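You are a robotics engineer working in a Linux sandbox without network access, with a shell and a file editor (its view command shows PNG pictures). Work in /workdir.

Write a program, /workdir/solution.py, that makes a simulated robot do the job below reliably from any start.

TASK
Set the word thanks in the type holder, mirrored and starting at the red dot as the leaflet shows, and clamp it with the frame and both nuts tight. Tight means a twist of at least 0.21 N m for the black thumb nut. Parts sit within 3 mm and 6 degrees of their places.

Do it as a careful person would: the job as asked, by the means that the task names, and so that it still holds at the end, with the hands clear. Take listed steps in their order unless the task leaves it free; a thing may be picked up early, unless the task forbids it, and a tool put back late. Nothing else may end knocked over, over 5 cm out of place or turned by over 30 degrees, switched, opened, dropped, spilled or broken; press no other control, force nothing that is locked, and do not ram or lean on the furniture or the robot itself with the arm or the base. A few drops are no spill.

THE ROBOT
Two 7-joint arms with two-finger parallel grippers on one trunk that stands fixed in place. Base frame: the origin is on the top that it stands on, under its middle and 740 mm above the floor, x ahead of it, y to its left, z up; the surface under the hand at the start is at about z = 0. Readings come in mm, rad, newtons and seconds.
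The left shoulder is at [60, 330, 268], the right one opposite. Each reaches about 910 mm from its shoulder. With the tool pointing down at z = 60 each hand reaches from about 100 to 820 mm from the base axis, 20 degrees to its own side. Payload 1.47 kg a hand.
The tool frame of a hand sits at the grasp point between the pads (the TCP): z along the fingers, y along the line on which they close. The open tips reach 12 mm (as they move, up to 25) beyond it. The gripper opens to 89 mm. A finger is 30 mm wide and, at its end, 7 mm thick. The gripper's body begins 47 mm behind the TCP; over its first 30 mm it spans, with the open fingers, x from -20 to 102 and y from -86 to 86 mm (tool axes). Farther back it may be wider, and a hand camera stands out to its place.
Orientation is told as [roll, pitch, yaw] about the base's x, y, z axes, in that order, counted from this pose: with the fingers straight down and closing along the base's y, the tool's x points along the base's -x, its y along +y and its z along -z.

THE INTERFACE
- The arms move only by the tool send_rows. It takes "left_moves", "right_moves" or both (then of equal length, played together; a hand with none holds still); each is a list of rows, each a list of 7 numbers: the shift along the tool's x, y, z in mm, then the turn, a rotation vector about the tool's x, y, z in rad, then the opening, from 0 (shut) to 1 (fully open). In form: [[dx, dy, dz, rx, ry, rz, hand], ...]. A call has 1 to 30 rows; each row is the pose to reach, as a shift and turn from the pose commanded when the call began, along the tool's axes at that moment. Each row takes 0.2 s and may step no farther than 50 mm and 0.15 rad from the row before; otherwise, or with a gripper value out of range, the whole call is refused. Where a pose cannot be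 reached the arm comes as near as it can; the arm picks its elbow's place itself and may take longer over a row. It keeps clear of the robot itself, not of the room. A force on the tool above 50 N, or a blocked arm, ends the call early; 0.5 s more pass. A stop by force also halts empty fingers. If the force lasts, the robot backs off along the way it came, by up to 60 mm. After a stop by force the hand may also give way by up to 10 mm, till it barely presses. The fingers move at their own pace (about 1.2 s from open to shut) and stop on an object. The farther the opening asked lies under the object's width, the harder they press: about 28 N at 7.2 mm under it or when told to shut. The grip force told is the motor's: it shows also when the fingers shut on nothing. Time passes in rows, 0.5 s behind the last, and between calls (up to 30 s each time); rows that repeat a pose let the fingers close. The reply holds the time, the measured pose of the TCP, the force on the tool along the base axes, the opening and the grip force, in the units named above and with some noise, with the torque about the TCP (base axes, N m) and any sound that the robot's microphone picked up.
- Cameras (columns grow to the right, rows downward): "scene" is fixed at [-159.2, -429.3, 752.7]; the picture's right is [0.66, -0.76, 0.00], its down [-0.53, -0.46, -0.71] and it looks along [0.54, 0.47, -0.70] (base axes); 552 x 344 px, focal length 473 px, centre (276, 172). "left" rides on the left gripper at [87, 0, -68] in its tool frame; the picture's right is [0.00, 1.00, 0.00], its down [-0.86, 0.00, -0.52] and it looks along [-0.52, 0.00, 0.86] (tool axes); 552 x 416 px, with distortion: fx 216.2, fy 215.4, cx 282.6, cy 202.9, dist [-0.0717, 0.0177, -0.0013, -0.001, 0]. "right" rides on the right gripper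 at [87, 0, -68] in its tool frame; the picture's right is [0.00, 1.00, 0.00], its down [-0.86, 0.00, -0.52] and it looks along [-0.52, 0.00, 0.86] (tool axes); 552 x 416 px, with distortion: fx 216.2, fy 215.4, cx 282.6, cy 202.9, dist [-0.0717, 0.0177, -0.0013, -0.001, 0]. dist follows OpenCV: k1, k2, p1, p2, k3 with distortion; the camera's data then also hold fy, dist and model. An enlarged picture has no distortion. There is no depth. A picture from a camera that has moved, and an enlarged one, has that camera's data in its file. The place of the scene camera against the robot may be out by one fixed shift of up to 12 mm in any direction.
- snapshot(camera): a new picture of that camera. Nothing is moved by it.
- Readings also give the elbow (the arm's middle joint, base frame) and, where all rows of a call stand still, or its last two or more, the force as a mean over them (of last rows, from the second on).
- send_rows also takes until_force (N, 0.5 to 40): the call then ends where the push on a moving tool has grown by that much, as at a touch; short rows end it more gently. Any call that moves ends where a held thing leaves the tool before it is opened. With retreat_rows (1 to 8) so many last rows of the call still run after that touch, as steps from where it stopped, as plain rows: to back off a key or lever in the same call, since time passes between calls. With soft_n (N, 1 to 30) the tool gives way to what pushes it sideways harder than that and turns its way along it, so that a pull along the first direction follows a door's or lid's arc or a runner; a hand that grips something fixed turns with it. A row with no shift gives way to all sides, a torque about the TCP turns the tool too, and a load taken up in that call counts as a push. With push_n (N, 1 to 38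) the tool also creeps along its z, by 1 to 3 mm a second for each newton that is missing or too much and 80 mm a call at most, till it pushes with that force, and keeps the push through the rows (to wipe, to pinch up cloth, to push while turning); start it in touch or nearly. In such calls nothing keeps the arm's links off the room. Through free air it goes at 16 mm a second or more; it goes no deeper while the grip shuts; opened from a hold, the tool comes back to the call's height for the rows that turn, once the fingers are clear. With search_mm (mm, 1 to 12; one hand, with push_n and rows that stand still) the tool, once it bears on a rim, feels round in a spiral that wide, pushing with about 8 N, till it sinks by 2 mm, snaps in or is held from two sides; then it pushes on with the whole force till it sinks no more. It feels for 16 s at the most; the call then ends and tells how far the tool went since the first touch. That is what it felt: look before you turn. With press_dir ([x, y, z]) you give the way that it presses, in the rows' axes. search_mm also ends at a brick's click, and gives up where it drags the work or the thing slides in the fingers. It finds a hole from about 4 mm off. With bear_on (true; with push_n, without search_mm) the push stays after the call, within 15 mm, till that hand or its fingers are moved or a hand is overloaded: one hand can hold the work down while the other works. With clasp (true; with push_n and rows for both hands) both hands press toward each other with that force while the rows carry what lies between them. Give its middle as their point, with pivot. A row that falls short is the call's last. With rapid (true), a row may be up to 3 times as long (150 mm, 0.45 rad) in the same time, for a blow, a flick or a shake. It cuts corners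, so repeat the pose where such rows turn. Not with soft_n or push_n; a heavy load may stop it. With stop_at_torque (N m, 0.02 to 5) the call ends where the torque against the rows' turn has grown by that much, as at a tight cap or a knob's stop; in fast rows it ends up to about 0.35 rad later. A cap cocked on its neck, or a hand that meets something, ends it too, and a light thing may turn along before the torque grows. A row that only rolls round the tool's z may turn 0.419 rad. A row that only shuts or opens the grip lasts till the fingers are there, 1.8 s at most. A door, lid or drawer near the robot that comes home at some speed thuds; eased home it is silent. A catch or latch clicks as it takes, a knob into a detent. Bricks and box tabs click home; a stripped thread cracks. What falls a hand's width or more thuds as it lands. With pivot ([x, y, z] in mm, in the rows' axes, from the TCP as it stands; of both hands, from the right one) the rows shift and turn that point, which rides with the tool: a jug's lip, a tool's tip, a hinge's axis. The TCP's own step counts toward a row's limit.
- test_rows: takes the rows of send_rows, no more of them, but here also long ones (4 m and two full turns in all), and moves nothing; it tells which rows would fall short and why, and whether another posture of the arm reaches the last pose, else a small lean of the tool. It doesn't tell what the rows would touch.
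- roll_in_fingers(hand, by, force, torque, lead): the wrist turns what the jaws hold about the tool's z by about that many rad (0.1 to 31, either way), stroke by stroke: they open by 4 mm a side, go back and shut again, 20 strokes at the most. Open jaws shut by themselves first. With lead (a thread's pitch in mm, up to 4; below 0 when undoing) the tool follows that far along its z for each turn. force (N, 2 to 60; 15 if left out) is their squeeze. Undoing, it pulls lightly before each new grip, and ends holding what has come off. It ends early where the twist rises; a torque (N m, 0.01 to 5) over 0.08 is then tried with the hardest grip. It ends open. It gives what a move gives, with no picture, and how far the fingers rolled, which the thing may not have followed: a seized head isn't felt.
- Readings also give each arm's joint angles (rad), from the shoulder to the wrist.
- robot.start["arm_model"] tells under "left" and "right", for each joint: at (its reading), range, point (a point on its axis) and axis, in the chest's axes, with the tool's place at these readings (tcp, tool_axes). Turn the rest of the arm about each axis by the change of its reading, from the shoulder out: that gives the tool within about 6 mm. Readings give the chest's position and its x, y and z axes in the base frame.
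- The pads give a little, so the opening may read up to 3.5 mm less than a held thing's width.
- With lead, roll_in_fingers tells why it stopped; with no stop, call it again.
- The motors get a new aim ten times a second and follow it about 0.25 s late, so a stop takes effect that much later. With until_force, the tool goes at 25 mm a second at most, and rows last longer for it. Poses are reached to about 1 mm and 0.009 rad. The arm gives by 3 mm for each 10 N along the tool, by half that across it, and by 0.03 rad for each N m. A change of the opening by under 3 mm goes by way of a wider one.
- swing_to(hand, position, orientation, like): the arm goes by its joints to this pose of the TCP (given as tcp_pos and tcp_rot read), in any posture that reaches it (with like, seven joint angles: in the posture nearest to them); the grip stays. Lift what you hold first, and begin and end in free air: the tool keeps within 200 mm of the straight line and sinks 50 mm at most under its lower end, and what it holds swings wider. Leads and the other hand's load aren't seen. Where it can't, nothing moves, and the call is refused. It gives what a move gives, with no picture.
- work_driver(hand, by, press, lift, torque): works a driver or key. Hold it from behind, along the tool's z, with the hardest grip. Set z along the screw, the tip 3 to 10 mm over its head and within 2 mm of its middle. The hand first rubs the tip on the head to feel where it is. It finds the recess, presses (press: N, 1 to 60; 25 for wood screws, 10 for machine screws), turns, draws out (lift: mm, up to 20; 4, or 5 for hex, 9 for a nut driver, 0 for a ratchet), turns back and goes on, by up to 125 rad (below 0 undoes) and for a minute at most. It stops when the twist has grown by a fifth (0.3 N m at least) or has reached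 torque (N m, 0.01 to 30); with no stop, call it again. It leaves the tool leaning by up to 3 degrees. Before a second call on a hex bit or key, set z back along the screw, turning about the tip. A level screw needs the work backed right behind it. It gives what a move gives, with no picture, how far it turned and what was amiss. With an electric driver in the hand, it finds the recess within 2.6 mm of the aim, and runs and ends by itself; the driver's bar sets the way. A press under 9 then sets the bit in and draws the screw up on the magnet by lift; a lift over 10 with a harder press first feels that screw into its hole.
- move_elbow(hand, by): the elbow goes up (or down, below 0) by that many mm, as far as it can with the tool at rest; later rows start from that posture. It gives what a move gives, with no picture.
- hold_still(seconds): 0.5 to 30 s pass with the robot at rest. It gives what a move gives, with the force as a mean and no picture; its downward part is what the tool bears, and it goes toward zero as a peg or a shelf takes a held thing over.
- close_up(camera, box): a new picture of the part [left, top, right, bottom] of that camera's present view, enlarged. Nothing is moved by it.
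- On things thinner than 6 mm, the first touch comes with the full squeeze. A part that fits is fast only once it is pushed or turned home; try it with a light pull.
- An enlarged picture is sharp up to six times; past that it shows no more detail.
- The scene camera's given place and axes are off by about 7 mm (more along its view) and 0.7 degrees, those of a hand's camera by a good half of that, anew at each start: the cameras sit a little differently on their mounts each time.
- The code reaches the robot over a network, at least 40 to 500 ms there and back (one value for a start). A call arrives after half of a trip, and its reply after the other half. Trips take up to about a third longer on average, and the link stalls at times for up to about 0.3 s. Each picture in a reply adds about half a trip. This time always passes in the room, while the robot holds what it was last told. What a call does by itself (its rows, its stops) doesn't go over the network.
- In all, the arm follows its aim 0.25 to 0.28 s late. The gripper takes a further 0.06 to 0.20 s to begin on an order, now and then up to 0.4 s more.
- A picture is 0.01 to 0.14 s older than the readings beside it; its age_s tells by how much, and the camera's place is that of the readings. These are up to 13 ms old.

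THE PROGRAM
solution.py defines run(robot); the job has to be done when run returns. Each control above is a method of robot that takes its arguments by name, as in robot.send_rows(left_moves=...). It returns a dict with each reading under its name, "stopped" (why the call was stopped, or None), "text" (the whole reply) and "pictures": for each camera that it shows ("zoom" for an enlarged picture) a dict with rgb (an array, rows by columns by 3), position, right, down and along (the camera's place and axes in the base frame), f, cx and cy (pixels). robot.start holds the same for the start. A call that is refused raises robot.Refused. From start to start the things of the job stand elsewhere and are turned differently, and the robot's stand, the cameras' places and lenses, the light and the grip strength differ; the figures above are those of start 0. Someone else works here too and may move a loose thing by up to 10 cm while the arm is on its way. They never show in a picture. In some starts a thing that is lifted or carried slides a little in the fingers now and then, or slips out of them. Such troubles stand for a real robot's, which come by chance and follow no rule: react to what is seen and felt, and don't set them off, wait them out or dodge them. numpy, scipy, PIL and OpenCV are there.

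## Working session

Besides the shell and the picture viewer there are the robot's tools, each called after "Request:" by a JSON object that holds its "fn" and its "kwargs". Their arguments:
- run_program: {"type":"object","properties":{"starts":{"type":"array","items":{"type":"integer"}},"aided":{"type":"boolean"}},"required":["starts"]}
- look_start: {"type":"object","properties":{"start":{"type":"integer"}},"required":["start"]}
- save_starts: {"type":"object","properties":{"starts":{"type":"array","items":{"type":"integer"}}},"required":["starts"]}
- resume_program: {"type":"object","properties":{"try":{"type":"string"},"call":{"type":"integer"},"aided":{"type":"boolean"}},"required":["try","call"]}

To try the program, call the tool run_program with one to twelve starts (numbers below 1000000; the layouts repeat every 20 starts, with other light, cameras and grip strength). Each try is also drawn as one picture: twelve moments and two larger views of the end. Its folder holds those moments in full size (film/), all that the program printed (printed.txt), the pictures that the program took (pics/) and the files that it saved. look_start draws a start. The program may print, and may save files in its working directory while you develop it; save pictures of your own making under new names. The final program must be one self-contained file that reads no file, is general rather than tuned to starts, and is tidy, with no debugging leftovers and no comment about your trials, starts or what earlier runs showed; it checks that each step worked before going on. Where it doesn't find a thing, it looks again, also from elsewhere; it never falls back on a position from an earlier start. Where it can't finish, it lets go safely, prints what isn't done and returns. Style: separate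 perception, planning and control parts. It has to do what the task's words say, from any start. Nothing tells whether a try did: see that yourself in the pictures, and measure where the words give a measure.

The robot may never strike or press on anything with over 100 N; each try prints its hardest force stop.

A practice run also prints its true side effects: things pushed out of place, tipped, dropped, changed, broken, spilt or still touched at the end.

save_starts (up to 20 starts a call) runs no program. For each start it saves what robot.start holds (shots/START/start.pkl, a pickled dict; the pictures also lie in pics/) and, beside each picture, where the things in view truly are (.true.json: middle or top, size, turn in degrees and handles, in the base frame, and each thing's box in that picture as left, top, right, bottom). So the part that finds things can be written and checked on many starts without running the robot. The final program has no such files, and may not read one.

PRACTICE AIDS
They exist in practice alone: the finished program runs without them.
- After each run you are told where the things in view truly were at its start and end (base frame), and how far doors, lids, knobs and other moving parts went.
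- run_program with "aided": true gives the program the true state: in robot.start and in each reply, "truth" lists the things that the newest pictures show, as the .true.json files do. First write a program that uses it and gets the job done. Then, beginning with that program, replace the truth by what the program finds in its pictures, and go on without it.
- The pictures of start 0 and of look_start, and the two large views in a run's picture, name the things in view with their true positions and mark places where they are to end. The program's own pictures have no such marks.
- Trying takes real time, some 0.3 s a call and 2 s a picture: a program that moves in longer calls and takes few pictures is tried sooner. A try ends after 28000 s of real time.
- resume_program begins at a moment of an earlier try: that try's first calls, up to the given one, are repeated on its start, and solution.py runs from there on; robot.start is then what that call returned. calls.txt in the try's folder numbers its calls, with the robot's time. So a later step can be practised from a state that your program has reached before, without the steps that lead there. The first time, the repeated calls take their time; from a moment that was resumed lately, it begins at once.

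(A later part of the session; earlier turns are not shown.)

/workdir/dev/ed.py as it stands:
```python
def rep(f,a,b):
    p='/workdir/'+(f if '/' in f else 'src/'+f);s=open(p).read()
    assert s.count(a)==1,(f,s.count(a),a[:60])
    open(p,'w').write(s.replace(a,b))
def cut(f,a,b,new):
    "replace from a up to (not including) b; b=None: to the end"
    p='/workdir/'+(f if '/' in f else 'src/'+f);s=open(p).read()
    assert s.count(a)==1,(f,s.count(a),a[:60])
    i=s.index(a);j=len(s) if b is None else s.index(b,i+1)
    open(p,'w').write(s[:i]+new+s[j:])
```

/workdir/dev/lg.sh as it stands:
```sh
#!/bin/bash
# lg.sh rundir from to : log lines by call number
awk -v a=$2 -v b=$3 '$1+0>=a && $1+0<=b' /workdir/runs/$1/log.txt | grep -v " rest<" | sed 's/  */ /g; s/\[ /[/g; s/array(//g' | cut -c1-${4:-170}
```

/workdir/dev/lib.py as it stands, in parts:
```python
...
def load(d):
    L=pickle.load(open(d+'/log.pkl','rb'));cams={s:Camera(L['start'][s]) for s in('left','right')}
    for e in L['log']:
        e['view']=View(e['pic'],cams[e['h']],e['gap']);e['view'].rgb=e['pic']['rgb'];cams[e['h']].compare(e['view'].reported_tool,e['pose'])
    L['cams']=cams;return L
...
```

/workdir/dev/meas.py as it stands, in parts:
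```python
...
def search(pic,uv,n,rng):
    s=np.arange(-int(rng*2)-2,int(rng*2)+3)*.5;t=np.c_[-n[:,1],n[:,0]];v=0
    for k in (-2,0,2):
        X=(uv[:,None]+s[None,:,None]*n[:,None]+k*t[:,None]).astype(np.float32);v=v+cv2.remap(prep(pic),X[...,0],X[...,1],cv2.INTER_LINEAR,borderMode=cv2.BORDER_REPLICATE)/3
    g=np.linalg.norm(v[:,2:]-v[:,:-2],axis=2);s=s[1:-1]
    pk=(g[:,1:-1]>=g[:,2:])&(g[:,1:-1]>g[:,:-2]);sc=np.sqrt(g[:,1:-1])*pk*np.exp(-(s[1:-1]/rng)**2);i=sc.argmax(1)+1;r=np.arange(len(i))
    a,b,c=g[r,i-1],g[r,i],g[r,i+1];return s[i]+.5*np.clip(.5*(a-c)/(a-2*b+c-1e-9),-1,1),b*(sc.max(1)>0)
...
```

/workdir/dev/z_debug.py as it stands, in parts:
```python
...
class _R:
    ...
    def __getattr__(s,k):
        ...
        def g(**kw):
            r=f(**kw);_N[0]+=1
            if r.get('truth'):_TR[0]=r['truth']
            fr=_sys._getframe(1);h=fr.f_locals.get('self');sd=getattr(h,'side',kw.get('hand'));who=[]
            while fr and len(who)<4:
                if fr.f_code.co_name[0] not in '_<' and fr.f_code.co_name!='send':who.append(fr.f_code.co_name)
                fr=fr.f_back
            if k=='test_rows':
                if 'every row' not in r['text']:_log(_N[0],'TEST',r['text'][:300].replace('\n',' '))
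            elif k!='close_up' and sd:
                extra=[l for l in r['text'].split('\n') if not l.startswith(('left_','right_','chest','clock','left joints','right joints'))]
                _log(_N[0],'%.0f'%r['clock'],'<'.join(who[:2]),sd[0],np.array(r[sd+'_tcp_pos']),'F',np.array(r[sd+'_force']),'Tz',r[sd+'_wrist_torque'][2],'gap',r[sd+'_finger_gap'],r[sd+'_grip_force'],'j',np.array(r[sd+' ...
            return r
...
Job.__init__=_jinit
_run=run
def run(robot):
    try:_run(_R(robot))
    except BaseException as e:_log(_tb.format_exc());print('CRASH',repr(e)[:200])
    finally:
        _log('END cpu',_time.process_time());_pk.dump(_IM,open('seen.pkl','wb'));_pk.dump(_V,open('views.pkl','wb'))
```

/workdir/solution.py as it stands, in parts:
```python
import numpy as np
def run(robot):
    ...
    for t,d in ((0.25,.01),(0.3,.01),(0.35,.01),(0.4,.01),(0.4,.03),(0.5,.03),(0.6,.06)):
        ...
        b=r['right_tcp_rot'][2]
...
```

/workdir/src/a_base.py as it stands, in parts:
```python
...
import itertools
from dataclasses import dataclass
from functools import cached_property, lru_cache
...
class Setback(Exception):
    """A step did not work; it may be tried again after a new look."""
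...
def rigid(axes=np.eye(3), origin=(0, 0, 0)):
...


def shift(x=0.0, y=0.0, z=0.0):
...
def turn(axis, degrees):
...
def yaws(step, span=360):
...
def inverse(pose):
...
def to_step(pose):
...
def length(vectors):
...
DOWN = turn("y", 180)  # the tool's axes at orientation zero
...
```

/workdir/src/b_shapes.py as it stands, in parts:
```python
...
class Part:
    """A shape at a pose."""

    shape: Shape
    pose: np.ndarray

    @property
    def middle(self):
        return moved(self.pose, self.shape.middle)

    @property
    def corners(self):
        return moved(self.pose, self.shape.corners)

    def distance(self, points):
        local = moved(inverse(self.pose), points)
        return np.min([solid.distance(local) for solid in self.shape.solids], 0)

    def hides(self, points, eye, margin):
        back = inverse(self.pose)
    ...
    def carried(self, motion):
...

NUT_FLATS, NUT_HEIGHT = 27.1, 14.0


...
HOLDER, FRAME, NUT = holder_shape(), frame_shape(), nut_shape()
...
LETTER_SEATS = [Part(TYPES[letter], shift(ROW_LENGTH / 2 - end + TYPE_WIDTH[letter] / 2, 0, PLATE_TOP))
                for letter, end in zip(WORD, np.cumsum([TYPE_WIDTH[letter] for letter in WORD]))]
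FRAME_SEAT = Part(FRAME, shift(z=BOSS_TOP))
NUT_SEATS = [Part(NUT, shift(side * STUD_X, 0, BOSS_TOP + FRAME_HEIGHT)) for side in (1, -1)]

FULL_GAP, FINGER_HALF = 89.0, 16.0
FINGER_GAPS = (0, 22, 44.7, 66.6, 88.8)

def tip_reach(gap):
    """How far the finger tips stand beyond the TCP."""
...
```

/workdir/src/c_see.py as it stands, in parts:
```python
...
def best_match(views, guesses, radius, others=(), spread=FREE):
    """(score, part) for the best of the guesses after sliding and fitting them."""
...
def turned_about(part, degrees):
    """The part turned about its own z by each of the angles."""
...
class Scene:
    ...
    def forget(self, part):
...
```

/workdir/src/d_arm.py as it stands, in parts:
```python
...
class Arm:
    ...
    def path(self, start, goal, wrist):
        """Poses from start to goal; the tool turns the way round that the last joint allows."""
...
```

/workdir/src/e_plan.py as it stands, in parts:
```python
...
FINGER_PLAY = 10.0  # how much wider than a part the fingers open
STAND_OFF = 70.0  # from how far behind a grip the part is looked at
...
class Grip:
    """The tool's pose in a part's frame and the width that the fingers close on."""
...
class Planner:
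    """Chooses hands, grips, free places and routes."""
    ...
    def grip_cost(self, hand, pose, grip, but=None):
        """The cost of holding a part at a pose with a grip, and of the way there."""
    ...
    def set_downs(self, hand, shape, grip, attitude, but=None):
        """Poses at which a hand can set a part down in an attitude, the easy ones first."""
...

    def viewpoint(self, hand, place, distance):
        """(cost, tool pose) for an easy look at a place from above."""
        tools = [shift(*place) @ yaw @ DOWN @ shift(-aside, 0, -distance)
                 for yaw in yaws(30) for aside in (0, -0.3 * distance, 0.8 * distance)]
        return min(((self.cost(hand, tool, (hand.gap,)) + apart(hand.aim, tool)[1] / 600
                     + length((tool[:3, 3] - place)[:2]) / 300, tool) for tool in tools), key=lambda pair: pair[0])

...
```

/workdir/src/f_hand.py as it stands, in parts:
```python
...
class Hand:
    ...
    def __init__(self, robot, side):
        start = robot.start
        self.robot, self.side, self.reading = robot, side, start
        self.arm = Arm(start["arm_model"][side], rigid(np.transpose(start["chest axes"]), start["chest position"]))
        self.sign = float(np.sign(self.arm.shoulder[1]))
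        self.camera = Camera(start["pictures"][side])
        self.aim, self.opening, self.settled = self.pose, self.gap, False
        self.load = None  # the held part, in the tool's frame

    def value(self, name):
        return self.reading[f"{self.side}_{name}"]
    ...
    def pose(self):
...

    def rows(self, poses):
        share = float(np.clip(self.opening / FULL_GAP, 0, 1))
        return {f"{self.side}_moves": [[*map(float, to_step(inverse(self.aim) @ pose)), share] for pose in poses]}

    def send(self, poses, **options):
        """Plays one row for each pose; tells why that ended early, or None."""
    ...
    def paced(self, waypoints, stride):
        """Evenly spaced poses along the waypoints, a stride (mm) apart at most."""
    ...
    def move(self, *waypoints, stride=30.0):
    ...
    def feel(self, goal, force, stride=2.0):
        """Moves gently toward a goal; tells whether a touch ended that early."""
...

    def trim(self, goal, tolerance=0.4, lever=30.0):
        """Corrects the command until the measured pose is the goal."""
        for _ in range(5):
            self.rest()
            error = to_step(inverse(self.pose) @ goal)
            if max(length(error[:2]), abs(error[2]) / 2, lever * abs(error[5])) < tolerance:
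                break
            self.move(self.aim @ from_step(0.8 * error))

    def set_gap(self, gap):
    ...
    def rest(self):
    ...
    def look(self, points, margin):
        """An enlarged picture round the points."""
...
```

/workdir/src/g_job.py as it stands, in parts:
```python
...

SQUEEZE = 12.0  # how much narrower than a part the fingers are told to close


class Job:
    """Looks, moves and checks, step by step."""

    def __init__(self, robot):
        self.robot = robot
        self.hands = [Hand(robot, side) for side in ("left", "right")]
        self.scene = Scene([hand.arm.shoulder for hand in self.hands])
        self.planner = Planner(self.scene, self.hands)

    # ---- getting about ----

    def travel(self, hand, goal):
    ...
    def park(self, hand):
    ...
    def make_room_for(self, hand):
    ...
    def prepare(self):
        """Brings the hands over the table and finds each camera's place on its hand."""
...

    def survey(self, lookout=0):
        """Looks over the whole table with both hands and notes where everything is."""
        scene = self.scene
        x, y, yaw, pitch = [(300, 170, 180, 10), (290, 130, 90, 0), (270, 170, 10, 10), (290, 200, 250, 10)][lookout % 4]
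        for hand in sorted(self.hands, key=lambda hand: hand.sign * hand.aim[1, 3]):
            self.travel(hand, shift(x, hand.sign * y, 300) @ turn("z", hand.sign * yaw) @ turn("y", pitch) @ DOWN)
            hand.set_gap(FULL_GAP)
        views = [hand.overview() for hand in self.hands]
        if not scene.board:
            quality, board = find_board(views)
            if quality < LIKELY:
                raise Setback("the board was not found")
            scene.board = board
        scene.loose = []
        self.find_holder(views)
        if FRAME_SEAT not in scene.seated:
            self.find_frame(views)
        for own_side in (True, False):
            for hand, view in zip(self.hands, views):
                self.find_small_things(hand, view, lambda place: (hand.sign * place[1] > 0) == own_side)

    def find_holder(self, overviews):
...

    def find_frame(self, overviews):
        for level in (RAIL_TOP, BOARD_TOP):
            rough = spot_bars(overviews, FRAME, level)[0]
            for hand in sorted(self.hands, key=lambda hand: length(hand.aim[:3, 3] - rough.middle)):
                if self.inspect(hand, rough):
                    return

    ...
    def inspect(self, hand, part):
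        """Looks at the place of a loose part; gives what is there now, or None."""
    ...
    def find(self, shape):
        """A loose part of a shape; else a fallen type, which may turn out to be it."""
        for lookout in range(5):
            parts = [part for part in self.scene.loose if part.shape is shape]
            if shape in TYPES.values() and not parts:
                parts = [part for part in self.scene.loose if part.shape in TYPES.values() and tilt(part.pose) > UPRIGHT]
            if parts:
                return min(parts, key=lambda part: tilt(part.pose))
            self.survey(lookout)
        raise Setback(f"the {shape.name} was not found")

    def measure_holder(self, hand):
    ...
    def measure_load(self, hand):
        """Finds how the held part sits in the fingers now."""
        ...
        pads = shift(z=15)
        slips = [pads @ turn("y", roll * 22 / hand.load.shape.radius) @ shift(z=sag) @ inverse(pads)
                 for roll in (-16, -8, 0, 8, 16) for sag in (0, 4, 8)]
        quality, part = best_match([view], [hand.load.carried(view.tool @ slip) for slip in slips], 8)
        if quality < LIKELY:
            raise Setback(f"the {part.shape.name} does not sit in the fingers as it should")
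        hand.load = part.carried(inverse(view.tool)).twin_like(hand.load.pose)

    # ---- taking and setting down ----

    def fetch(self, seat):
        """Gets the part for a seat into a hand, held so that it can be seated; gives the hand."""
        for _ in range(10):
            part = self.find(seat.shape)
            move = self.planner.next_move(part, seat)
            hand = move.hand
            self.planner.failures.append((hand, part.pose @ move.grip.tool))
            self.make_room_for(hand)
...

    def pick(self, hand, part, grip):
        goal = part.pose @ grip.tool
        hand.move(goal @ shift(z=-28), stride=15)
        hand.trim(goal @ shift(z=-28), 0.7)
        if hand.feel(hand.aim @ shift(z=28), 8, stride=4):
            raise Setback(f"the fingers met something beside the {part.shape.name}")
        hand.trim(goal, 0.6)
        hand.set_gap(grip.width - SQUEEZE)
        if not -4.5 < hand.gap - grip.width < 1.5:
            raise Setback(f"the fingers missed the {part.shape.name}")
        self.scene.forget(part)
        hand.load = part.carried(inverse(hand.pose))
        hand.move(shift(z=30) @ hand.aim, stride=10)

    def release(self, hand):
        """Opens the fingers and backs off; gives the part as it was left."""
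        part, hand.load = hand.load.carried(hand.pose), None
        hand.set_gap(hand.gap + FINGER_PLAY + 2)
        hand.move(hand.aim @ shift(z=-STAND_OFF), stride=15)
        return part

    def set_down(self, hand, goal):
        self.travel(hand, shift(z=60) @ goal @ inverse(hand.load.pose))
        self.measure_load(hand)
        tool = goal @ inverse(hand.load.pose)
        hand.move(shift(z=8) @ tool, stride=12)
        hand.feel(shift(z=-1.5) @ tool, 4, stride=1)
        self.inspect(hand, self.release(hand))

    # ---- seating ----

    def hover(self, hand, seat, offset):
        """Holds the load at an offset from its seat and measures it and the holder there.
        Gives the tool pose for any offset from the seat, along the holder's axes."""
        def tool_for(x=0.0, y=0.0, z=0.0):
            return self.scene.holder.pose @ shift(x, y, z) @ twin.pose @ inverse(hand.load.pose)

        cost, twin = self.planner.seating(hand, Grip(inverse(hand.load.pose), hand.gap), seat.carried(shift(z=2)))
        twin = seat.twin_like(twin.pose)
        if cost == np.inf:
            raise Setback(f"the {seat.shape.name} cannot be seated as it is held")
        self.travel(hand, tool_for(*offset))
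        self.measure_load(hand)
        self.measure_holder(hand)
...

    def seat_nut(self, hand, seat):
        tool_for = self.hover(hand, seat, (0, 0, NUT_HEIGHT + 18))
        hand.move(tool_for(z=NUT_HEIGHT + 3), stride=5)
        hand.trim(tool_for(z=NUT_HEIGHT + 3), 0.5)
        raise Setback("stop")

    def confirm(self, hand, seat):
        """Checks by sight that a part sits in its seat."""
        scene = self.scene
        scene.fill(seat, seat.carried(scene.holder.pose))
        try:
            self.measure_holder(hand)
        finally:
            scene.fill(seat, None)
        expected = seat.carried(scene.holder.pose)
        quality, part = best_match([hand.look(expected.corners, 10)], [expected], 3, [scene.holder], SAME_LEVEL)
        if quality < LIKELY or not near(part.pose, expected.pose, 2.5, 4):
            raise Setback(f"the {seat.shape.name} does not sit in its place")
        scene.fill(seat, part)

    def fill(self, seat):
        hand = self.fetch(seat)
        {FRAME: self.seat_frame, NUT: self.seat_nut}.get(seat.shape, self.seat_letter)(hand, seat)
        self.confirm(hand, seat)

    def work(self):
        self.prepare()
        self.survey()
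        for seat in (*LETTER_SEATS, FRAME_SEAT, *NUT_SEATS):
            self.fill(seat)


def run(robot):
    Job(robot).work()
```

```bash
cd /workdir
python3 - <<'EOF'
import json,glob,numpy as np
for s in range(20):
    T={}
    for f in glob.glob(f'shots/{s}/pics/*.true.json'):
        d=json.load(open(f));d=d if isinstance(d,list) else d.get('things',d)
        for t in d:T[(t['name'],tuple(t['centre']))]=t
    o=[]
    for (n,c),t in T.items():
        if 'holder' in n or 'board' in n or t.get('tilt',0)>2 and 'leaf' not in n:o.append('%s %s y%d t%d'%(n.replace('type','').replace('project','').replace('letter','').replace('black thumb','').strip(),[int(x) for x in c],t['yaw'],t.get('tilt',0)))
    print(s,'; '.join(sorted(o,key=lambda x:('holder' not in x,'board' not in x))))
EOF
```

```text
0 holder [322, 4, 30] y-88 t0; board [362, 5, 9] y-88 t0
1 holder [286, -45, 30] y88 t0; board [370, -10, 9] y-90 t0
2 holder [345, -24, 30] y-95 t0; board [370, -10, 9] y-90 t0; nut [397, -320, 11] y-2 t27
3 holder [230, -10, 30] y-90 t0; board [270, -10, 9] y-90 t0; n [206, -339, 11] y-76 t90
4 holder [379, -21, 30] y93 t0; board [374, -14, 9] y-90 t0
5 holder [209, -113, 28] y-120 t5; board [370, -110, 9] y-90 t0
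6 holder [244, 63, 30] y105 t0; board [320, 40, 9] y-90 t0; h [144, -124, 12] y-9 t90
7 holder [327, -30, 30] y-91 t0; board [367, -31, 9] y-91 t0; s [195, 249, 8] y-44 t90
8 holder [289, 126, 30] y117 t0; board [368, 104, 9] y-89 t0
9 holder [211, -2, 27] y-93 t10; board [370, -10, 9] y-90 t0
10 holder [280, 90, 30] y-90 t0; board [320, 90, 9] y-90 t0
11 holder [263, -64, 30] y-136 t0; board [356, -13, 9] y-91 t0
12 holder [215, 25, 28] y-96 t9; board [373, -18, 9] y-89 t0; n [218, -243, 22] y116 t18
13 holder [239, 105, 30] y139 t0; board [320, 90, 9] y-90 t0
14 holder [220, -108, 29] y-57 t5; board [370, -110, 9] y-90 t0; a [187, 132, 11] y163 t90; s [201, 195, 8] y-34 t90
15 holder [280, 40, 30] y-90 t0; board [320, 40, 9] y-90 t0; nut [373, -270, 11] y50 t28
16 holder [306, -122, 30] y-57 t0; board [370, -110, 9] y-90 t0; nut [428, -420, 11] y32 t27
17 holder [187, -2, 30] y55 t0; board [316, -16, 9] y-91 t0
18 holder [220, -23, 30] y87 t0; board [270, -10, 9] y-90 t0; s [97, 234, 8] y-162 t90
19 holder [182, 84, 30] y50 t0; board [270, 90, 9] y-90 t0; h [106, -69, 21] y117 t17; n [116, -154, 23] y-100 t23
```

```bash
cd /workdir; python3 - <<'EOF'
import sys;sys.path.insert(0,'dev')
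from ed import *
rep('b_shapes.py','NUT_FLATS, NUT_HEIGHT = 27.1, 14.0','NUT_FLATS, NUT_HEIGHT = 27.1, 14.0\nTHREAD_LENGTH, THREAD_PITCH = 6.0, 1.0  # above its thread a nut slides freely on the stud')
rep('b_shapes.py','''for side in (1, -1)]

FULL_GAP''','''for side in (1, -1)]
SEATS = [*LETTER_SEATS, FRAME_SEAT, *NUT_SEATS]

FULL_GAP''')
rep('e_plan.py','''    def viewpoint(self''','''    def strokes(self, nut):
        """(hand, tool pose, degrees): where and how far a hand can turn a seated nut in one stroke."""
        options = []
        for hand in self.hands:
            tools = [nut.pose @ turn("z", 15) @ shift(z=7 + tip_reach(NUT_FLATS)) @ DOWN @ yaw for yaw in yaws(15)]
            costs = [self.grip_cost(hand, tool, Grip(np.eye(4), NUT_FLATS + 4)) for tool in tools] * 2
            options += [(max(costs[first:first + steps + 1]) + 4 / steps, hand, tools[first], 15 * steps)
                        for first in range(0, 24, 2) for steps in range(2, 11, 2)]
        cost, *stroke = min(options, key=lambda option: option[0])
        if cost == np.inf:
            raise Setback("no hand has room to turn the nut")
        return stroke

    def viewpoint(self''')
rep('f_hand.py','''    def rows(self''','''    @property
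    def twist(self):
        """The torque (N m) with which the tool turns what it holds about its z."""
        return -float(self.pose[:3, 2] @ self.value("wrist_torque"))

    def rows(self''')
rep('f_hand.py','''    def trim(self''','''    def screw(self, degrees, torque, stride):
        """Turns the tool along a thread; tells whether the twist has reached the torque."""
        goal = self.aim @ turn("z", degrees) @ shift(z=THREAD_PITCH * degrees / 360)
        reason = self.send(self.paced([goal], stride), stop_at_torque=torque - min(0.0, self.twist))
        if reason and "torque" not in reason:
            raise Setback(f"the {self.side} hand stopped: {reason}")
        return bool(reason)

    def trim(self''')
rep('f_hand.py','''        self.load = None  # the held part, in the tool's frame
''','''        self.load = None  # the held part, in the tool's frame
        self.source = None  # the pose at which that part was taken
''')
rep('g_job.py','''        self.planner = Planner(self.scene, self.hands)
''','''        self.planner = Planner(self.scene, self.hands)
        self.tight = []  # the seats whose nuts are tight
''')
rep('g_job.py','''told to close
''','''told to close
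SNUG_TWIST = 0.12  # N m; tells that a nut has come down on the frame
TIGHT_TWISTS = (0.35, 0.3, 0.26, 0.24)  # N m; the lower ones are for fingers that slip before the first
MOST_SETBACKS = 14
''')
rep('g_job.py','''        self.find_holder(views)
''','''        self.find_holder(views)
        self.check_next_seat()
''')
rep('g_job.py','''    def find_frame(self''','''    def check_next_seat(self):
        """Notes a part that has reached its seat in spite of a setback."""
        seat = next((seat for seat in SEATS if seat not in self.scene.seated), None)
        if seat and any(self.sees_seated(hand, seat) for hand in self.hands):
            self.check_next_seat()

    def find_frame(self''')
rep('g_job.py','''    # ---- taking and setting down ----
''','''    def sees_seated(self, hand, seat, rises=None):
        """Looks whether a part sits in its seat, or one of the rises above it, and notes that."""
        scene = self.scene
        scene.fill(seat, None)
        if rises is None:
            rises = np.linspace(0, THREAD_LENGTH, 3) if seat.shape is NUT else (0,)
        places = [seat.carried(scene.holder.pose @ shift(z=rise)) for rise in rises]
        view = hand.look(places[0].corners, 12)
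        turns = range(-15, 15, 5) if seat.shape is NUT else (0,)
        found = [best_match([view], turned_about(place, turns), 3, [scene.holder], SAME_LEVEL) for place in places]
        miss, quality, part = min(((length(part.middle - place.middle), quality, part)
                                   for place, (quality, part) in zip(places, found)), key=lambda entry: entry[0])
        if quality > LIKELY and miss < 2.8:
            scene.fill(seat, places[0] if seat.shape is FRAME else part)
        return seat in scene.seated

    # ---- taking and setting down ----
''')
cut('g_job.py','    def pick(self','    def release(','''    def reach_in(self, hand, goal):
        """Brings the open fingers round a part."""
        hand.move(goal @ shift(z=-28), stride=15)
        hand.trim(goal @ shift(z=-28), 1.0)
        if hand.feel(hand.aim @ shift(z=28), 8, stride=4):
            raise Setback("the fingers met something on their way")
        hand.trim(goal, 0.8)

    def pick(self, hand, part, grip):
        self.reach_in(hand, part.pose @ grip.tool)
        hand.set_gap(grip.width - SQUEEZE)
        if not -4.5 < hand.gap - grip.width < 1.5:
            hand.set_gap(grip.width + FINGER_PLAY)
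            raise Setback(f"the fingers missed the {part.shape.name}")
        self.scene.forget(part)
        hand.load, hand.source = Part(part.shape, inverse(grip.tool)), part.pose
        hand.move(shift(z=30) @ hand.aim, stride=10)

''')
cut('g_job.py','    def set_down(self','    # ---- seating','''    def set_down(self, hand, goal):
        self.travel(hand, shift(z=50) @ goal @ inverse(hand.load.pose))
        with suppress(Setback):
            self.measure_load(hand)
        tool = goal @ inverse(hand.load.pose)
        hand.move(shift(z=25) @ tool, stride=12)
        if not hand.feel(shift(z=4) @ tool, 6, stride=4):
            hand.feel(shift(z=-1.5) @ tool, 4, stride=1)
        self.inspect(hand, self.release(hand))

    def let_go(self, hand):
        """Sets down whatever a hand still holds and draws the hand back."""
        hand.rest()
        if hand.gap < hand.opening + 3:
            hand.load = None
        if hand.aim[2, 3] < 100:
            hand.move(hand.aim @ shift(z=-45), stride=8)
        if hand.load:
            grip = Grip(inverse(hand.load.pose), hand.gap)
            self.set_down(hand, next(self.planner.set_downs(hand, hand.load.shape, grip, np.eye(4)), hand.source))

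''')
cut('g_job.py','    def seat_nut(',None,'''    def seat_nut(self, hand, seat):
        """Feels the nut onto its stud and slides it down to the thread."""
        for _ in range(4):
            tool_for = self.hover(hand, seat, (0, 0, NUT_HEIGHT + 18))
            hand.move(tool_for(z=NUT_HEIGHT + 2), stride=5)
            hand.trim(tool_for(z=NUT_HEIGHT + 2), 0.8)
            hand.send([hand.aim] * 10, push_n=8, search_mm=4)
            if -to_step(inverse(tool_for()) @ hand.pose)[2] < THREAD_LENGTH + 3:
                return self.release(hand)
            hand.move(hand.aim @ shift(z=-12), stride=5)
        raise Setback("the nut does not go onto its stud")

    def fill(self, seat):
        hand = self.fetch(seat)
        {FRAME: self.seat_frame, NUT: self.seat_nut}.get(seat.shape, self.seat_letter)(hand, seat)
        if not self.sees_seated(hand, seat):
            raise Setback(f"the {seat.shape.name} does not sit in its place")

    def tighten(self, seat):
        """Runs a nut down stroke by stroke with a light grip, then twists it tight with the hardest."""
        scene = self.scene
        nut = Part(NUT, rigid(scene.seated[seat].pose[:3, :3], seat.pose[:3, 3]))
        hand, start, degrees = self.planner.strokes(nut.carried(scene.holder.pose))
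        self.make_room_for(hand)
        hand.opening = NUT_FLATS + FINGER_PLAY
        self.travel(hand, start @ shift(z=-STAND_OFF))
        on_holder = inverse(scene.holder.pose) @ start
        self.measure_holder(hand)
        start = scene.holder.pose @ on_holder
        self.reach_in(hand, start)

        def stroke(gap, degrees, torque, stride):
            hand.move(start)
            hand.set_gap(gap)
            if abs(hand.gap - NUT_FLATS) > 2.5:
                raise Setback("the fingers missed the nut")
            reached = hand.screw(degrees, torque, stride)
            hand.set_gap(NUT_FLATS + FINGER_PLAY - 2)
            return reached

        strokes = range(int(1.5 * THREAD_LENGTH / THREAD_PITCH * 360 / degrees))
        tight = any(any(stroke(NUT_FLATS - 4.5, degrees, SNUG_TWIST, 8) for _ in strokes) and stroke(0, 34, torque, 1.2)
                    for torque in TIGHT_TWISTS)
        hand.move(hand.aim @ shift(z=-STAND_OFF), stride=15)
        self.measure_holder(hand)
        if not (tight and self.sees_seated(hand, seat, rises=(0,))):
            raise Setback("the nut has not come down tight")
        self.tight.append(seat)

    def work(self):
        for hand in self.hands:
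            self.let_go(hand)
        if not self.scene.board:
            self.prepare()
        self.survey()
        for seat in SEATS:
            if seat not in self.scene.seated:
                self.fill(seat)
            if seat in NUT_SEATS and seat not in self.tight:
                self.tighten(seat)

    def withdraw(self):
        for hand in self.hands:
            with suppress(Setback):
                self.let_go(hand)
                self.park(hand)

    def undone(self):
        return ([f"the {seat.shape.name} is not in its place" for seat in SEATS if seat not in self.scene.seated]
                + ["a nut is not tight" for seat in NUT_SEATS if seat not in self.tight])


def run(robot):
    job = Job(robot)
    for _ in range(MOST_SETBACKS):
        try:
            job.work()
            break
        except (Setback, robot.Refused) as setback:
            print(f"Setback: {setback}.")
    job.withdraw()
    print("Not done: " + "; ".join(job.undone()) + "." if job.undone() else "The word is set and clamped.")
''')
rep('a_base.py','from dataclasses','from contextlib import suppress\nfrom dataclasses')
rep('g_job.py','def survey(self, lookout=0):','def survey(self):')
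rep('g_job.py','''        x, y, yaw, pitch = [(300, 170, 180, 10), (290, 130, 90, 0), (270, 170, 10, 10), (290, 200, 250, 10)][lookout % 4]
''','''        x, y, yaw, pitch = next(self.lookouts)
''')
rep('g_job.py','''        self.tight = []''','''        self.lookouts = itertools.cycle(LOOKOUTS)
        self.tight = []''')
rep('g_job.py','''MOST_SETBACKS = 14
''','''MOST_SETBACKS = 14
LOOKOUTS = [(300, 170, 180, 10), (290, 130, 90, 0), (270, 170, 10, 10), (290, 200, 250, 10)]  # x, y, yaw, pitch
''')
rep('g_job.py','for lookout in range(5):','for _ in range(5):')
rep('g_job.py','self.survey(lookout)','self.survey()')
rep('dev/z_debug.py','_run=run\n','''_run=run
MOST_SETBACKS=4
_print=print
def print(*a,**k):
    if k:return _print(*a,**k)
    _print(str(a[0])[:90],*a[1:])
''')
rep('dev/z_debug.py',"' | '.join(extra)[:400]","' | '.join(extra).replace('the force on the tool changed by as much as was asked','touch').split('; the commanded')[0][:400]")
EOF
dev/build.sh dev/z_debug.py
```

```text
1735 solution.py
```

Request:
{"fn": "run_program", "kwargs": {"starts": [0,1,4,8], "aided": true}}

```text
start 0: the program ran to its end; ended at 1104 s after 546 calls; force stops 0; side effects: none; picture: runs/018_start0/film.png
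truly, at the start (base frame, mm): type holder middle [322.0, 4.0, 30.0], turned -88.0 degrees; letter t type middle [357.0, 155.0, 25.0], turned 7.0 degrees; letter h type middle [266.0, -173.0, 25.0], turned 129.0 degrees; letter a type middle [288.0, 214.0, 25.0], turned 137.0 degrees; letter n type middle [331.0, -203.0, 25.0], turned 18.0 degrees; letter k type middle [422.0, 245.0, 25.0], turned -11.0 degrees; letter s type middle [221.0, 236.0, 25.0], turned -110.0 degrees; blue clamp frame middle [447.0, 8.0, 21.0], turned -88.0 degrees; black thumb nut middle [398.0, -148.0, 15.0], turned 16.0 degrees; black thumb nut middle [408.0, -269.0, 15.0], turned -13.0 degrees; type project board middle [362.0, 5.0, 9.0], turned -88.0 degrees; leaflet middle [639.0, -3.0, 133.0], turned -90.0 degrees
truly, at the end (base frame, mm): type holder middle [321.0, 2.0, 30.0], turned -90.0 degrees; letter t type middle [321.0, -51.0, 37.0], turned -90.0 degrees; letter h type middle [322.0, -30.0, 37.0], turned 90.0 degrees; letter a type middle [321.0, -7.0, 37.0], turned -90.0 degrees; letter n type middle [321.0, 15.0, 37.0], turned 90.0 degrees; letter k type middle [321.0, 36.0, 37.0], turned -89.0 degrees; letter s type middle [320.0, 54.0, 37.0], turned -89.0 degrees; blue clamp frame middle [321.0, 1.0, 34.0], turned -90.0 degrees; black thumb nut middle [322.0, -98.0, 44.0], turned -18.0 degrees; black thumb nut middle [321.0, 102.0, 44.0], turned -109.0 degrees
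Setback: the nut does not sit in its place.
The word is set and clamped.

start 1: the program ran to its end; ended at 1047 s after 693 calls; force stops 0; side effects: none; picture: runs/018_start1/film.png
truly, at the start (base frame, mm): type holder middle [286.0, -45.0, 30.0], turned 88.0 degrees; letter t type middle [419.0, 144.0, 25.0], turned -55.0 degrees; letter h type middle [327.0, -211.0, 25.0], turned 117.0 degrees; letter a type middle [282.0, 119.0, 25.0], turned 19.0 degrees; letter n type middle [228.0, -243.0, 25.0], turned 13.0 degrees; letter k type middle [381.0, 363.0, 17.0], turned -121.0 degrees; letter s type middle [231.0, 275.0, 25.0], turned 152.0 degrees; blue clamp frame middle [455.0, -10.0, 21.0], turned -90.0 degrees; black thumb nut middle [379.0, -88.0, 15.0], turned 99.0 degrees; black thumb nut middle [412.0, -230.0, 15.0], turned 166.0 degrees; type project board middle [370.0, -10.0, 9.0], turned -90.0 degrees; leaflet middle [638.0, 77.0, 133.0], turned -92.0 degrees
truly, at the end (base frame, mm): type holder middle [284.0, -44.0, 30.0], turned 87.0 degrees; letter t type middle [286.0, 8.0, 37.0], turned 87.0 degrees; letter h type middle [285.0, -13.0, 37.0], turned 86.0 degrees; letter a type middle [284.0, -36.0, 37.0], turned 87.0 degrees; letter n type middle [283.0, -58.0, 37.0], turned -93.0 degrees; letter k type middle [282.0, -78.0, 37.0], turned 87.0 degrees; letter s type middle [282.0, -96.0, 37.0], turned 87.0 degrees; blue clamp frame middle [283.0, -43.0, 34.0], turned -93.0 degrees; black thumb nut middle [279.0, -144.0, 44.0], turned 125.0 degrees; black thumb nut middle [289.0, 55.0, 44.0], turned -112.0 degrees
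Setback: no free way for the right hand.
The word is set and clamped.

start 4: the program ran to its end; ended at 801 s after 565 calls; force stops 0; side effects: none; picture: runs/018_start4/film.png
truly, at the start (base frame, mm): type holder middle [379.0, -21.0, 30.0], turned 93.0 degrees; letter t type middle [431.0, 133.0, 25.0], turned -53.0 degrees; letter h type middle [243.0, -215.0, 25.0], turned -27.0 degrees; letter a type middle [274.0, 74.0, 25.0], turned -103.0 degrees; letter n type middle [235.0, -275.0, 25.0], turned -114.0 degrees; letter k type middle [395.0, 186.0, 25.0], turned -29.0 degrees; letter s type middle [281.0, 239.0, 25.0], turned -131.0 degrees; blue clamp frame middle [459.0, -14.0, 21.0], turned -90.0 degrees; black thumb nut middle [433.0, -214.0, 15.0], turned 166.0 degrees; black thumb nut middle [416.0, -387.0, 7.0], turned 99.0 degrees; leaflet middle [641.0, -1.0, 133.0], turned -90.0 degrees; type project board middle [374.0, -14.0, 9.0], turned -90.0 degrees
truly, at the end (base frame, mm): type holder middle [376.0, -22.0, 30.0], turned 92.0 degrees; letter t type middle [373.0, 31.0, 37.0], turned 92.0 degrees; letter h type middle [374.0, 10.0, 37.0], turned -88.0 degrees; letter a type middle [376.0, -13.0, 37.0], turned 92.0 degrees; letter n type middle [376.0, -35.0, 37.0], turned -88.0 degrees; letter k type middle [377.0, -55.0, 37.0], turned 92.0 degrees; letter s type middle [378.0, -74.0, 37.0], turned -88.0 degrees; blue clamp frame middle [375.0, -22.0, 35.0], turned 92.0 degrees; black thumb nut middle [372.0, 78.0, 44.0], turned -107.0 degrees; black thumb nut middle [380.0, -122.0, 50.0], turned -58.0 degrees
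Setback: no free way for the right hand.
Setback: the nut does not sit in its place.
Setback: no free way for the right hand.
Setback: no free way for the right hand.
Not done: a nut is not tight.

start 8: the program ran to its end; ended at 29 s after 41 calls; force stops 0; side effects: none; picture: runs/018_start8/film.png
truly, at the start (base frame, mm): type holder middle [289.0, 126.0, 30.0], turned 117.0 degrees; letter t type middle [328.0, 288.0, 25.0], turned 19.0 degrees; letter h type middle [281.0, -37.0, 25.0], turned 86.0 degrees; letter a type middle [277.0, 291.0, 25.0], turned 28.0 degrees; letter n type middle [176.0, -251.0, 17.0], turned -105.0 degrees; letter k type middle [403.0, 332.0, 25.0], turned 81.0 degrees; letter s type middle [279.0, 375.0, 25.0], turned -157.0 degrees; blue clamp frame middle [453.0, 104.0, 21.0], turned -89.0 degrees; black thumb nut middle [405.0, -116.0, 15.0], turned 40.0 degrees; black thumb nut middle [337.0, -266.0, 7.0], turned -118.0 degrees; type project board middle [368.0, 104.0, 9.0], turned -89.0 degrees; leaflet middle [640.0, 63.0, 133.0], turned -89.0 degrees
truly, at the end (base frame, mm): type holder middle [289.0, 126.0, 30.0], turned 117.0 degrees; letter t type middle [328.0, 288.0, 25.0], turned 19.0 degrees; letter h type middle [281.0, -37.0, 25.0], turned 86.0 degrees; letter a type middle [277.0, 291.0, 25.0], turned 28.0 degrees; letter n type middle [176.0, -251.0, 17.0], turned -105.0 degrees; letter k type middle [403.0, 332.0, 25.0], turned 81.0 degrees; letter s type middle [279.0, 375.0, 25.0], turned -157.0 degrees; blue clamp frame middle [453.0, 104.0, 21.0], turned -89.0 degrees; black thumb nut middle [405.0, -116.0, 15.0], turned 40.0 degrees; black thumb nut middle [337.0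, -266.0, 7.0], turned -118.0 degrees; type project board middle [368.0, 104.0, 9.0], turned -89.0 degrees; leaflet middle [640.0, 63.0, 133.0], turned -89.0 degrees
Setback: no free way for the left hand.
Setback: no free way for the left hand.
Setback: no free way for the left hand.
Setback: no free way for the left hand.
CRASH AttributeError("'NoneType' object has no attribute 'pose'")
```

```bash
cd /workdir; cat > dev/sum.py <<'EOF'
import sys,glob,re,collections
# sum.py RUNPREFIX : one line per run + setbacks
for d in sorted(glob.glob('/workdir/runs/'+sys.argv[1]+'*'),key=lambda d:int(d.split('start')[1])):
    L=open(d+'/log.txt').read().split('\n');m=collections.defaultdict(list);g=0;pl=[];tw=[]
    for l in L:
        w=l.split()
        if len(w)>3 and w[1]=='SEE':
            q=float(re.search(r' (\d\.\d\d) ',l).group(1))
            if w[2] in('inspect','measure_load','measure_holder'):m[w[2].split('_')[-1][:3]+':'+w[3][0]].append((q,w[0]))
        x=re.search(r'gap [\d.]+ ([\d.]+)',l)
        if x:g=max(g,float(x.group(1)))
        if ' PLAN ' in l:pl.append((w[3] if w[2]=='letter' else w[2][0])+('' if ' None ' in l else '*'))
    print(d.split('_')[-1],'grip',g,''.join(pl),' '.join('%s %.2f@%s'%(k,*min(v)) for k,v in m.items() if min(v)[0]<.7))
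    for l in L:
        if 'SETBACK' in l or 'TEST' in l or 'sound' in l or 'heard' in l or 'Error' in l:print('   ',re.sub(' +',' ',l)[:200])
EOF
python3 dev/sum.py 018
```

```text
start0 grip 28.6 THANKSfnn loa:l 0.64@190
    306 SETBACK the nut does not sit in its place
start1 grip 26.7 THANKSfnnnn hol:h 0.59@458
    467 TEST right hand would fall short: row 13, 14 (row 13: joint 7 at its end (1 is at the shoulder); short by 1.0 mm and 0.419 rad; another posture of the arm reaches the last pose)
    468 TEST right hand would fall short: row 13, 14 (row 13: joint 2, 7 at its end (1 is at the shoulder); short by 2.0 mm and 0.332 rad; another posture of the arm reaches the last pose)
    469 TEST right hand would fall short: row 13, 14 (row 13: joint 1, 7 at its end (1 is at the shoulder); short by 2.0 mm and 0.244 rad; another posture of the arm reaches the last pose)
    470 TEST right hand would fall short: row 14, 15, 16 (row 14: joint 2, 7 at its end (1 is at the shoulder); short by 1.0 mm and 0.244 rad; another posture of the arm reaches the last pose)
    471 TEST right hand would fall short: row 14, 15, 16 (row 14: joint 2, 7 at its end (1 is at the shoulder); short by 2.0 mm and 0.105 rad; another posture of the arm reaches the last pose)
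    472 TEST right hand would fall short: row 15, 16 (row 15: joint 1, 7 at its end (1 is at the shoulder); short by 60.0 mm and 0.0 rad; another posture of the arm reaches the last pose)
    472 SETBACK no free way for the right hand
start4 grip 23.7 THANKSff*fnn 
    268 TEST right hand would fall short: row 14 (row 14: joint 7 at its end (1 is at the shoulder); short by 36.0 mm and 0.035 rad; another posture of the arm reaches the last pose)
    269 TEST right hand would fall short: row 14 (row 14: joint 7 at its end (1 is at the shoulder); short by 72.0 mm and 0.017 rad; another posture of the arm reaches the last pose)
    270 TEST right hand would fall short: row 14 (row 14: joint 7 at its end (1 is at the shoulder); short by 87.0 mm and 0.017 rad; another posture of the arm reaches the last pose)
    271 TEST right hand would fall short: row 15, 16 (row 15: joint 2, 7 at its end (1 is at the shoulder); short by 21.0 mm and 0.017 rad; another posture of the arm reaches the last pose)
    272 TEST right hand would fall short: row 16 (row 16: joint 7 at its end (1 is at the shoulder); short by 85.0 mm and 0.0 rad; another posture of the arm reaches the last pose)
    273 TEST right hand would fall short: row 16 (row 16: joint 7 at its end (1 is at the shoulder); short by 84.0 mm and 0.0 rad; another posture of the arm reaches the last pose)
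    273 SETBACK no free way for the right hand
    529 SETBACK the nut does not sit in its place
    531 TEST right hand would fall short: row 12, 13 (row 12: the arm would meet the robot's body; short by 1.0 mm and 0.244 rad; another posture of the arm reaches the last pose)
    532 TEST right hand would fall short: row 12, 13 (row 12: the arm would meet the robot's body; short by 1.0 mm and 0.244 rad; another posture of the arm reaches the last pose)
    533 TEST right hand would fall short: row 12, 13 (row 12: the arm would meet the robot's body; short by 0.0 mm and 0.244 rad; another posture of the arm reaches the last pose)
    534 TEST right hand would fall short: row 13, 14, 15 (row 13: the arm would meet the robot's body; short by 0.0 mm and 0.262 rad; another posture of the arm reaches the last pose)
    535 TEST right hand would fall short: row 13, 14 (row 13: the arm would meet the robot's body; short by 0.0 mm and 0.332 rad; another posture of the arm reaches the last pose)
    536 TEST right hand would fall short: row 13, 14 (row 13: the arm would meet the robot's body; short by 1.0 mm and 0.349 rad; another posture of the arm reaches the last pose)
    536 SETBACK no free way for the right hand
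    556 TEST right hand would fall short: row 12, 13, 14 (row 12: the arm would meet the robot's body; short by 3.0 mm and 0.925 rad; another posture of the arm reaches the last pose)
    557 TEST right hand would fall short: row 12, 13, 14 (row 12: the arm would meet the robot's body; short by 2.0 mm and 0.925 rad; another posture of the arm reaches the last pose)
    558 TEST right hand would fall short: row 12, 13, 14 (row 12: the arm would meet the robot's body; short by 1.0 mm and 0.436 rad; another posture of the arm reaches the last pose)
    559 TEST right hand would fall short: row 13, 14, 15, 16 (row 13: the arm would meet the robot's body; short by 0.0 mm and 0.977 rad; another posture of the arm reaches the last pose)
    560 TEST right hand would fall short: row 13, 14, 15, 16 (row 13: the arm would meet the robot's body; short by 0.0 mm and 0.925 rad; another posture of the arm reaches the last pose)
    561 TEST right hand would fall short: row 13, 14, 15, 16 (row 13: the arm would meet the robot's body; short by 0.0 mm and 0.942 rad; another posture of the arm reaches the last pose)
    561 SETBACK no free way for the right hand
start8 grip 0.2  
    5 TEST left hand would fall short: row 10, 11, 12, 13, 14 (row 10: the arm would meet the robot's body; short by 0.0 mm and 2.478 rad; another posture of the arm reaches the last pose)
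    6 TEST left hand would fall short: row 10, 11, 12, 13, 14 (row 10: the arm would meet the robot's body; short by 0.0 mm and 2.478 rad; another posture of the arm reaches the last pose)
    7 TEST left hand would fall short: row 10, 11, 12, 13, 14 (row 10: the arm would meet the robot's body; short by 0.0 mm and 2.478 rad; another posture of the arm reaches the last pose)
    8 TEST left hand would fall short: row 11, 12, 13, 14, 15, 16 (row 11: the arm would meet the robot's body; short by 0.0 mm and 2.653 rad; another posture of the arm reaches the last pose)
    9 TEST left hand would fall short: row 11, 12, 13, 14, 15, 16 (row 11: the arm would meet the robot's body; short by 0.0 mm and 2.635 rad; another posture of the arm reaches the last pose)
    10 TEST left hand would fall short: row 11, 12, 13, 14, 15, 16 (row 11: the arm would meet the robot's body; short by 0.0 mm and 2.583 rad; another posture of the arm reaches the last pose)
    10 SETBACK no free way for the left hand
    15 TEST left hand would fall short: row 10, 11, 12, 13, 14 (row 10: the arm would meet the robot's body; short by 0.0 mm and 2.478 rad; another posture of the arm reaches the last pose)
    16 TEST left hand would fall short: row 10, 11, 12, 13, 14 (row 10: the arm would meet the robot's body; short by 0.0 mm and 2.478 rad; another posture of the arm reaches the last pose)
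    17 TEST left hand would fall short: row 10, 11, 12, 13, 14 (row 10: the arm would meet the robot's body; short by 0.0 mm and 2.478 rad; another posture of the arm reaches the last pose)
    18 TEST left hand would fall short: row 11, 12, 13, 14, 15, 16 (row 11: the arm would meet the robot's body; short by 0.0 mm and 2.653 rad; another posture of the arm reaches the last pose)
    19 TEST left hand would fall short: row 11, 12, 13, 14, 15, 16 (row 11: the arm would meet the robot's body; short by 0.0 mm and 2.635 rad; another posture of the arm reaches the last pose)
    20 TEST left hand would fall short: row 11, 12, 13, 14, 15, 16 (row 11: the arm would meet the robot's body; short by 0.0 mm and 2.583 rad; another posture of the arm reaches the last pose)
    20 SETBACK no free way for the left hand
    25 TEST left hand would fall short: row 10, 11, 12, 13, 14 (row 10: the arm would meet the robot's body; short by 0.0 mm and 2.478 rad; another posture of the arm reaches the last pose)
    26 TEST left hand would fall short: row 10, 11, 12, 13, 14 (row 10: the arm would meet the robot's body; short by 0.0 mm and 2.478 rad; another posture of the arm reaches the last pose)
    27 TEST left hand would fall short: row 10, 11, 12, 13, 14 (row 10: the arm would meet the robot's body; short by 0.0 mm and 2.478 rad; another posture of the arm reaches the last pose)
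    28 TEST left hand would fall short: row 11, 12, 13, 14, 15, 16 (row 11: the arm would meet the robot's body; short by 0.0 mm and 2.653 rad; another posture of the arm reaches the last pose)
    29 TEST left hand would fall short: row 11, 12, 13, 14, 15, 16 (row 11: the arm would meet the robot's body; short by 0.0 mm and 2.635 rad; another posture of the arm reaches the last pose)
    30 TEST left hand would fall short: row 11, 12, 13, 14, 15, 16 (row 11: the arm would meet the robot's body; short by 0.0 mm and 2.583 rad; another posture of the arm reaches the last pose)
    30 SETBACK no free way for the left hand
    35 TEST left hand would fall short: row 10, 11, 12, 13, 14 (row 10: the arm would meet the robot's body; short by 0.0 mm and 2.478 rad; another posture of the arm reaches the last pose)
    36 TEST left hand would fall short: row 10, 11, 12, 13, 14 (row 10: the arm would meet the robot's body; short by 0.0 mm and 2.478 rad; another posture of the arm reaches the last pose)
    37 TEST left hand would fall short: row 10, 11, 12, 13, 14 (row 10: the arm would meet the robot's body; short by 0.0 mm and 2.478 rad; another posture of the arm reaches the last pose)
    38 TEST left hand would fall short: row 11, 12, 13, 14, 15, 16 (row 11: the arm would meet the robot's body; short by 0.0 mm and 2.653 rad; another posture of the arm reaches the last pose)
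    39 TEST left hand would fall short: row 11, 12, 13, 14, 15, 16 (row 11: the arm would meet the robot's body; short by 0.0 mm and 2.635 rad; another posture of the arm reaches the last pose)
    40 TEST left hand would fall short: row 11, 12, 13, 14, 15, 16 (row 11: the arm would meet the robot's body; short by 0.0 mm and 2.583 rad; another posture of the arm reaches the last pose)
    40 SETBACK no free way for the left hand
    AttributeError: 'NoneType' object has no attribute 'pose'
```

```bash
cd /workdir; sed -i "s/ or 'TEST' in l//" dev/sum.py; ls -ld --time-style=full-iso runs/018*/{solution.py,log.txt} | awk '{print $7,$9}'; dev/lg.sh 018_start8 1 4; python3 -c "
import pickle,numpy as np
for k in range(20):
    s=pickle.load(open('shots/%d/start.pkl'%k,'rb'));print(k,*[(np.round(s[h+'_joint angles'],1).tolist()) for h in('left','right')])
print(s['arm_model']['left']['range'])"; grep -E "travel|PLAN" runs/018_start4/log.txt | sed 's/F \[.*gap//; s/  */ /g' | awk '$1>195 && $1<275 || $1>500' | cut -c1-120
```

```text
17:30:05.657801374 runs/018_start0/log.txt
17:07:38.762018656 runs/018_start0/solution.py
17:31:28.785804880 runs/018_start1/log.txt
17:07:39.047757710 runs/018_start1/solution.py
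17:24:10.417786391 runs/018_start4/log.txt
17:07:39.780550514 runs/018_start4/solution.py
17:08:18.361746234 runs/018_start8/log.txt
17:07:38.968911684 runs/018_start8/solution.py
3 4 move<prepare r [278.4 -168.6 299.9] F [-0.7 0.3 0.1] Tz -0.01 gap 88.8 0.0 j 
4 7 move<prepare l [281.1 170. 299.1] F [0.3 0.2 -0.2] Tz -0.04 gap 88.7 0.1 j 
0 [0.7, -0.2, -0.1, 2.1, -0.0, 1.3, -2.5] [1.4, -0.6, -0.8, 2.1, -0.4, 1.5, -2.4]
1 [0.7, -0.2, -0.0, 1.9, -0.0, 1.4, -2.5] [1.3, -0.8, -0.8, 2.3, -0.5, 1.5, -2.4]
2 [0.8, -0.3, -0.2, 2.1, -0.1, 1.3, -2.5] [1.2, -0.8, -0.7, 2.3, -0.5, 1.5, -2.4]
3 [0.4, 0.1, 0.3, 1.7, -0.0, 1.3, -2.5] [1.2, -0.9, -0.7, 2.3, -0.5, 1.7, -2.4]
4 [0.5, -0.1, 0.0, 2.0, 0.0, 1.2, -2.6] [1.3, -0.8, -0.7, 2.2, -0.5, 1.6, -2.4]
5 [0.5, 0.2, 0.2, 1.6, -0.0, 1.4, -2.4] [-1.0, -0.3, 0.8, 2.1, 0.2, 1.3, 2.8]
6 [1.1, -0.5, -0.4, 2.2, -0.2, 1.4, -2.4] [1.4, -0.6, -0.8, 2.2, -0.4, 1.4, -2.4]
7 [0.3, -0.0, 0.1, 2.0, 0.0, 1.2, -2.7] [1.3, -0.8, -0.8, 2.3, -0.5, 1.5, -2.4]
8 [-1.0, -0.4, 0.8, 2.1, 0.3, 1.3, 2.9] [0.8, -0.2, -0.1, 2.1, -0.0, 1.3, -2.5]
9 [0.5, 0.0, 0.1, 2.0, -0.0, 1.1, -2.5] [-1.0, -0.6, 0.7, 2.2, 0.4, 1.4, 2.7]
10 [1.1, -0.6, -0.4, 2.2, -0.2, 1.5, -2.4] [1.0, -0.2, -0.4, 2.0, -0.1, 1.3, -2.6]
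11 [0.2, 0.2, 0.5, 1.5, -0.1, 1.5, -2.5] [-0.8, -0.7, 0.5, 2.3, 0.3, 1.5, 2.7]
12 [0.8, -0.3, -0.1, 2.2, -0.0, 1.3, -2.5] [1.3, -0.7, -0.8, 2.3, -0.5, 1.4, -2.4]
13 [1.4, -0.7, -0.9, 2.3, -0.5, 1.4, -2.4] [0.5, -0.1, -0.0, 2.0, 0.0, 1.2, -2.6]
14 [0.6, 0.2, 0.1, 1.6, -0.0, 1.4, -2.4] [-0.9, -0.7, 0.5, 2.2, 0.3, 1.6, 2.6]
15 [0.8, -0.2, -0.1, 2.0, -0.0, 1.4, -2.5] [1.4, -0.6, -0.8, 2.1, -0.4, 1.5, -2.4]
16 [0.5, 0.1, 0.2, 1.6, -0.0, 1.4, -2.4] [-1.0, -0.8, 0.5, 2.2, 0.4, 1.7, 2.6]
17 [0.6, -0.2, 0.1, 2.1, 0.0, 1.3, -2.5] [1.0, -0.8, -0.5, 2.2, -0.4, 1.6, -2.6]
18 [0.4, 0.2, 0.3, 1.5, -0.0, 1.4, -2.4] [-1.0, -0.8, 0.5, 2.2, 0.4, 1.7, 2.6]
19 [1.0, -0.6, -0.4, 2.2, -0.2, 1.5, -2.4] [0.5, 0.0, 0.1, 1.9, 0.0, 1.2, -2.6]
[[-3.05433, 3.05433], [-2.02458, 2.05949], [-3.05433, 3.05433], [-0.05236, 3.15905], [-3.05433, 3.05433], [-1.65806, 3.10669], [-3.05433, 3.05433]]
197 233 move<travel l [329.7 376.3 250.5] 34.5 0.0 j [-0.3 2.6 -1.2] 
199 238 move<travel r [269.8 230.1 118.6] 32.1 0.1 j [0.5 1.6 0.6] 
217 261 move<travel r [382.4 -88.6 104.1] 22.0 22.5 j [ 0.4 2.5 -1. ] 
234 PLAN frame [460.5 -12.5 16.9] right cost 0.69 w 44.0 weak 0.30 tooltilt 2 None cpu 0.7
236 281 move<travel r [456.7 -16.1 108.6] 54.5 0.0 j [ 0.4 2.1 -0.8] 
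250 297 move<travel r [376.9 -22.5 89.5] 44.1 23.0 j [ 0.5 2.3 -0.8] 
501 714 move<travel l [330.4 377. 249.5] 35.5 0.1 j [-0.3 2.6 -1.2] 
503 717 move<travel r [ 419.5 -388. 101.5] 37.3 0.1 j [-0.3 2.6 -2.1] 
517 737 move<travel r [ 384.9 -119.3 98.8] 26.9 22.6 j [0.5 2.5 1.2] 
538 769 move<travel r [ 278.8 -201.3 282.1] 39.3 0.1 j [0.5 2.5 1.6] 
539 770 raise_elbow<travel r [ 279. -201.3 282. ] 39.3 0.1 j [0.3 2.5 1.7] 
542 776 move<travel l [289.8 200.8 299.7] 35.5 0.1 j [0.6 2.4 1.3] 
543 777 raise_elbow<travel l [289.8 200.7 299.8] 35.5 0.0 j [0.3 2.4 1.6] 
554 792 move<travel l [329.8 377. 250.7] 88.8 0.1 j [-0.6 2.6 -0.9] 
555 793 raise_elbow<travel l [329.8 376.9 250.2] 88.8 0.0 j [-0.4 2.6 -1.1] 
564 800 move<travel r [ 329.6 -402.5 252.2] 37.0 0.0 j [-0.7 2.5 -0.9] 
565 801 raise_elbow<travel r [ 329.7 -402.8 251.5] 37.0 0.0 j [-0.4 2.6 -1.2] 
```

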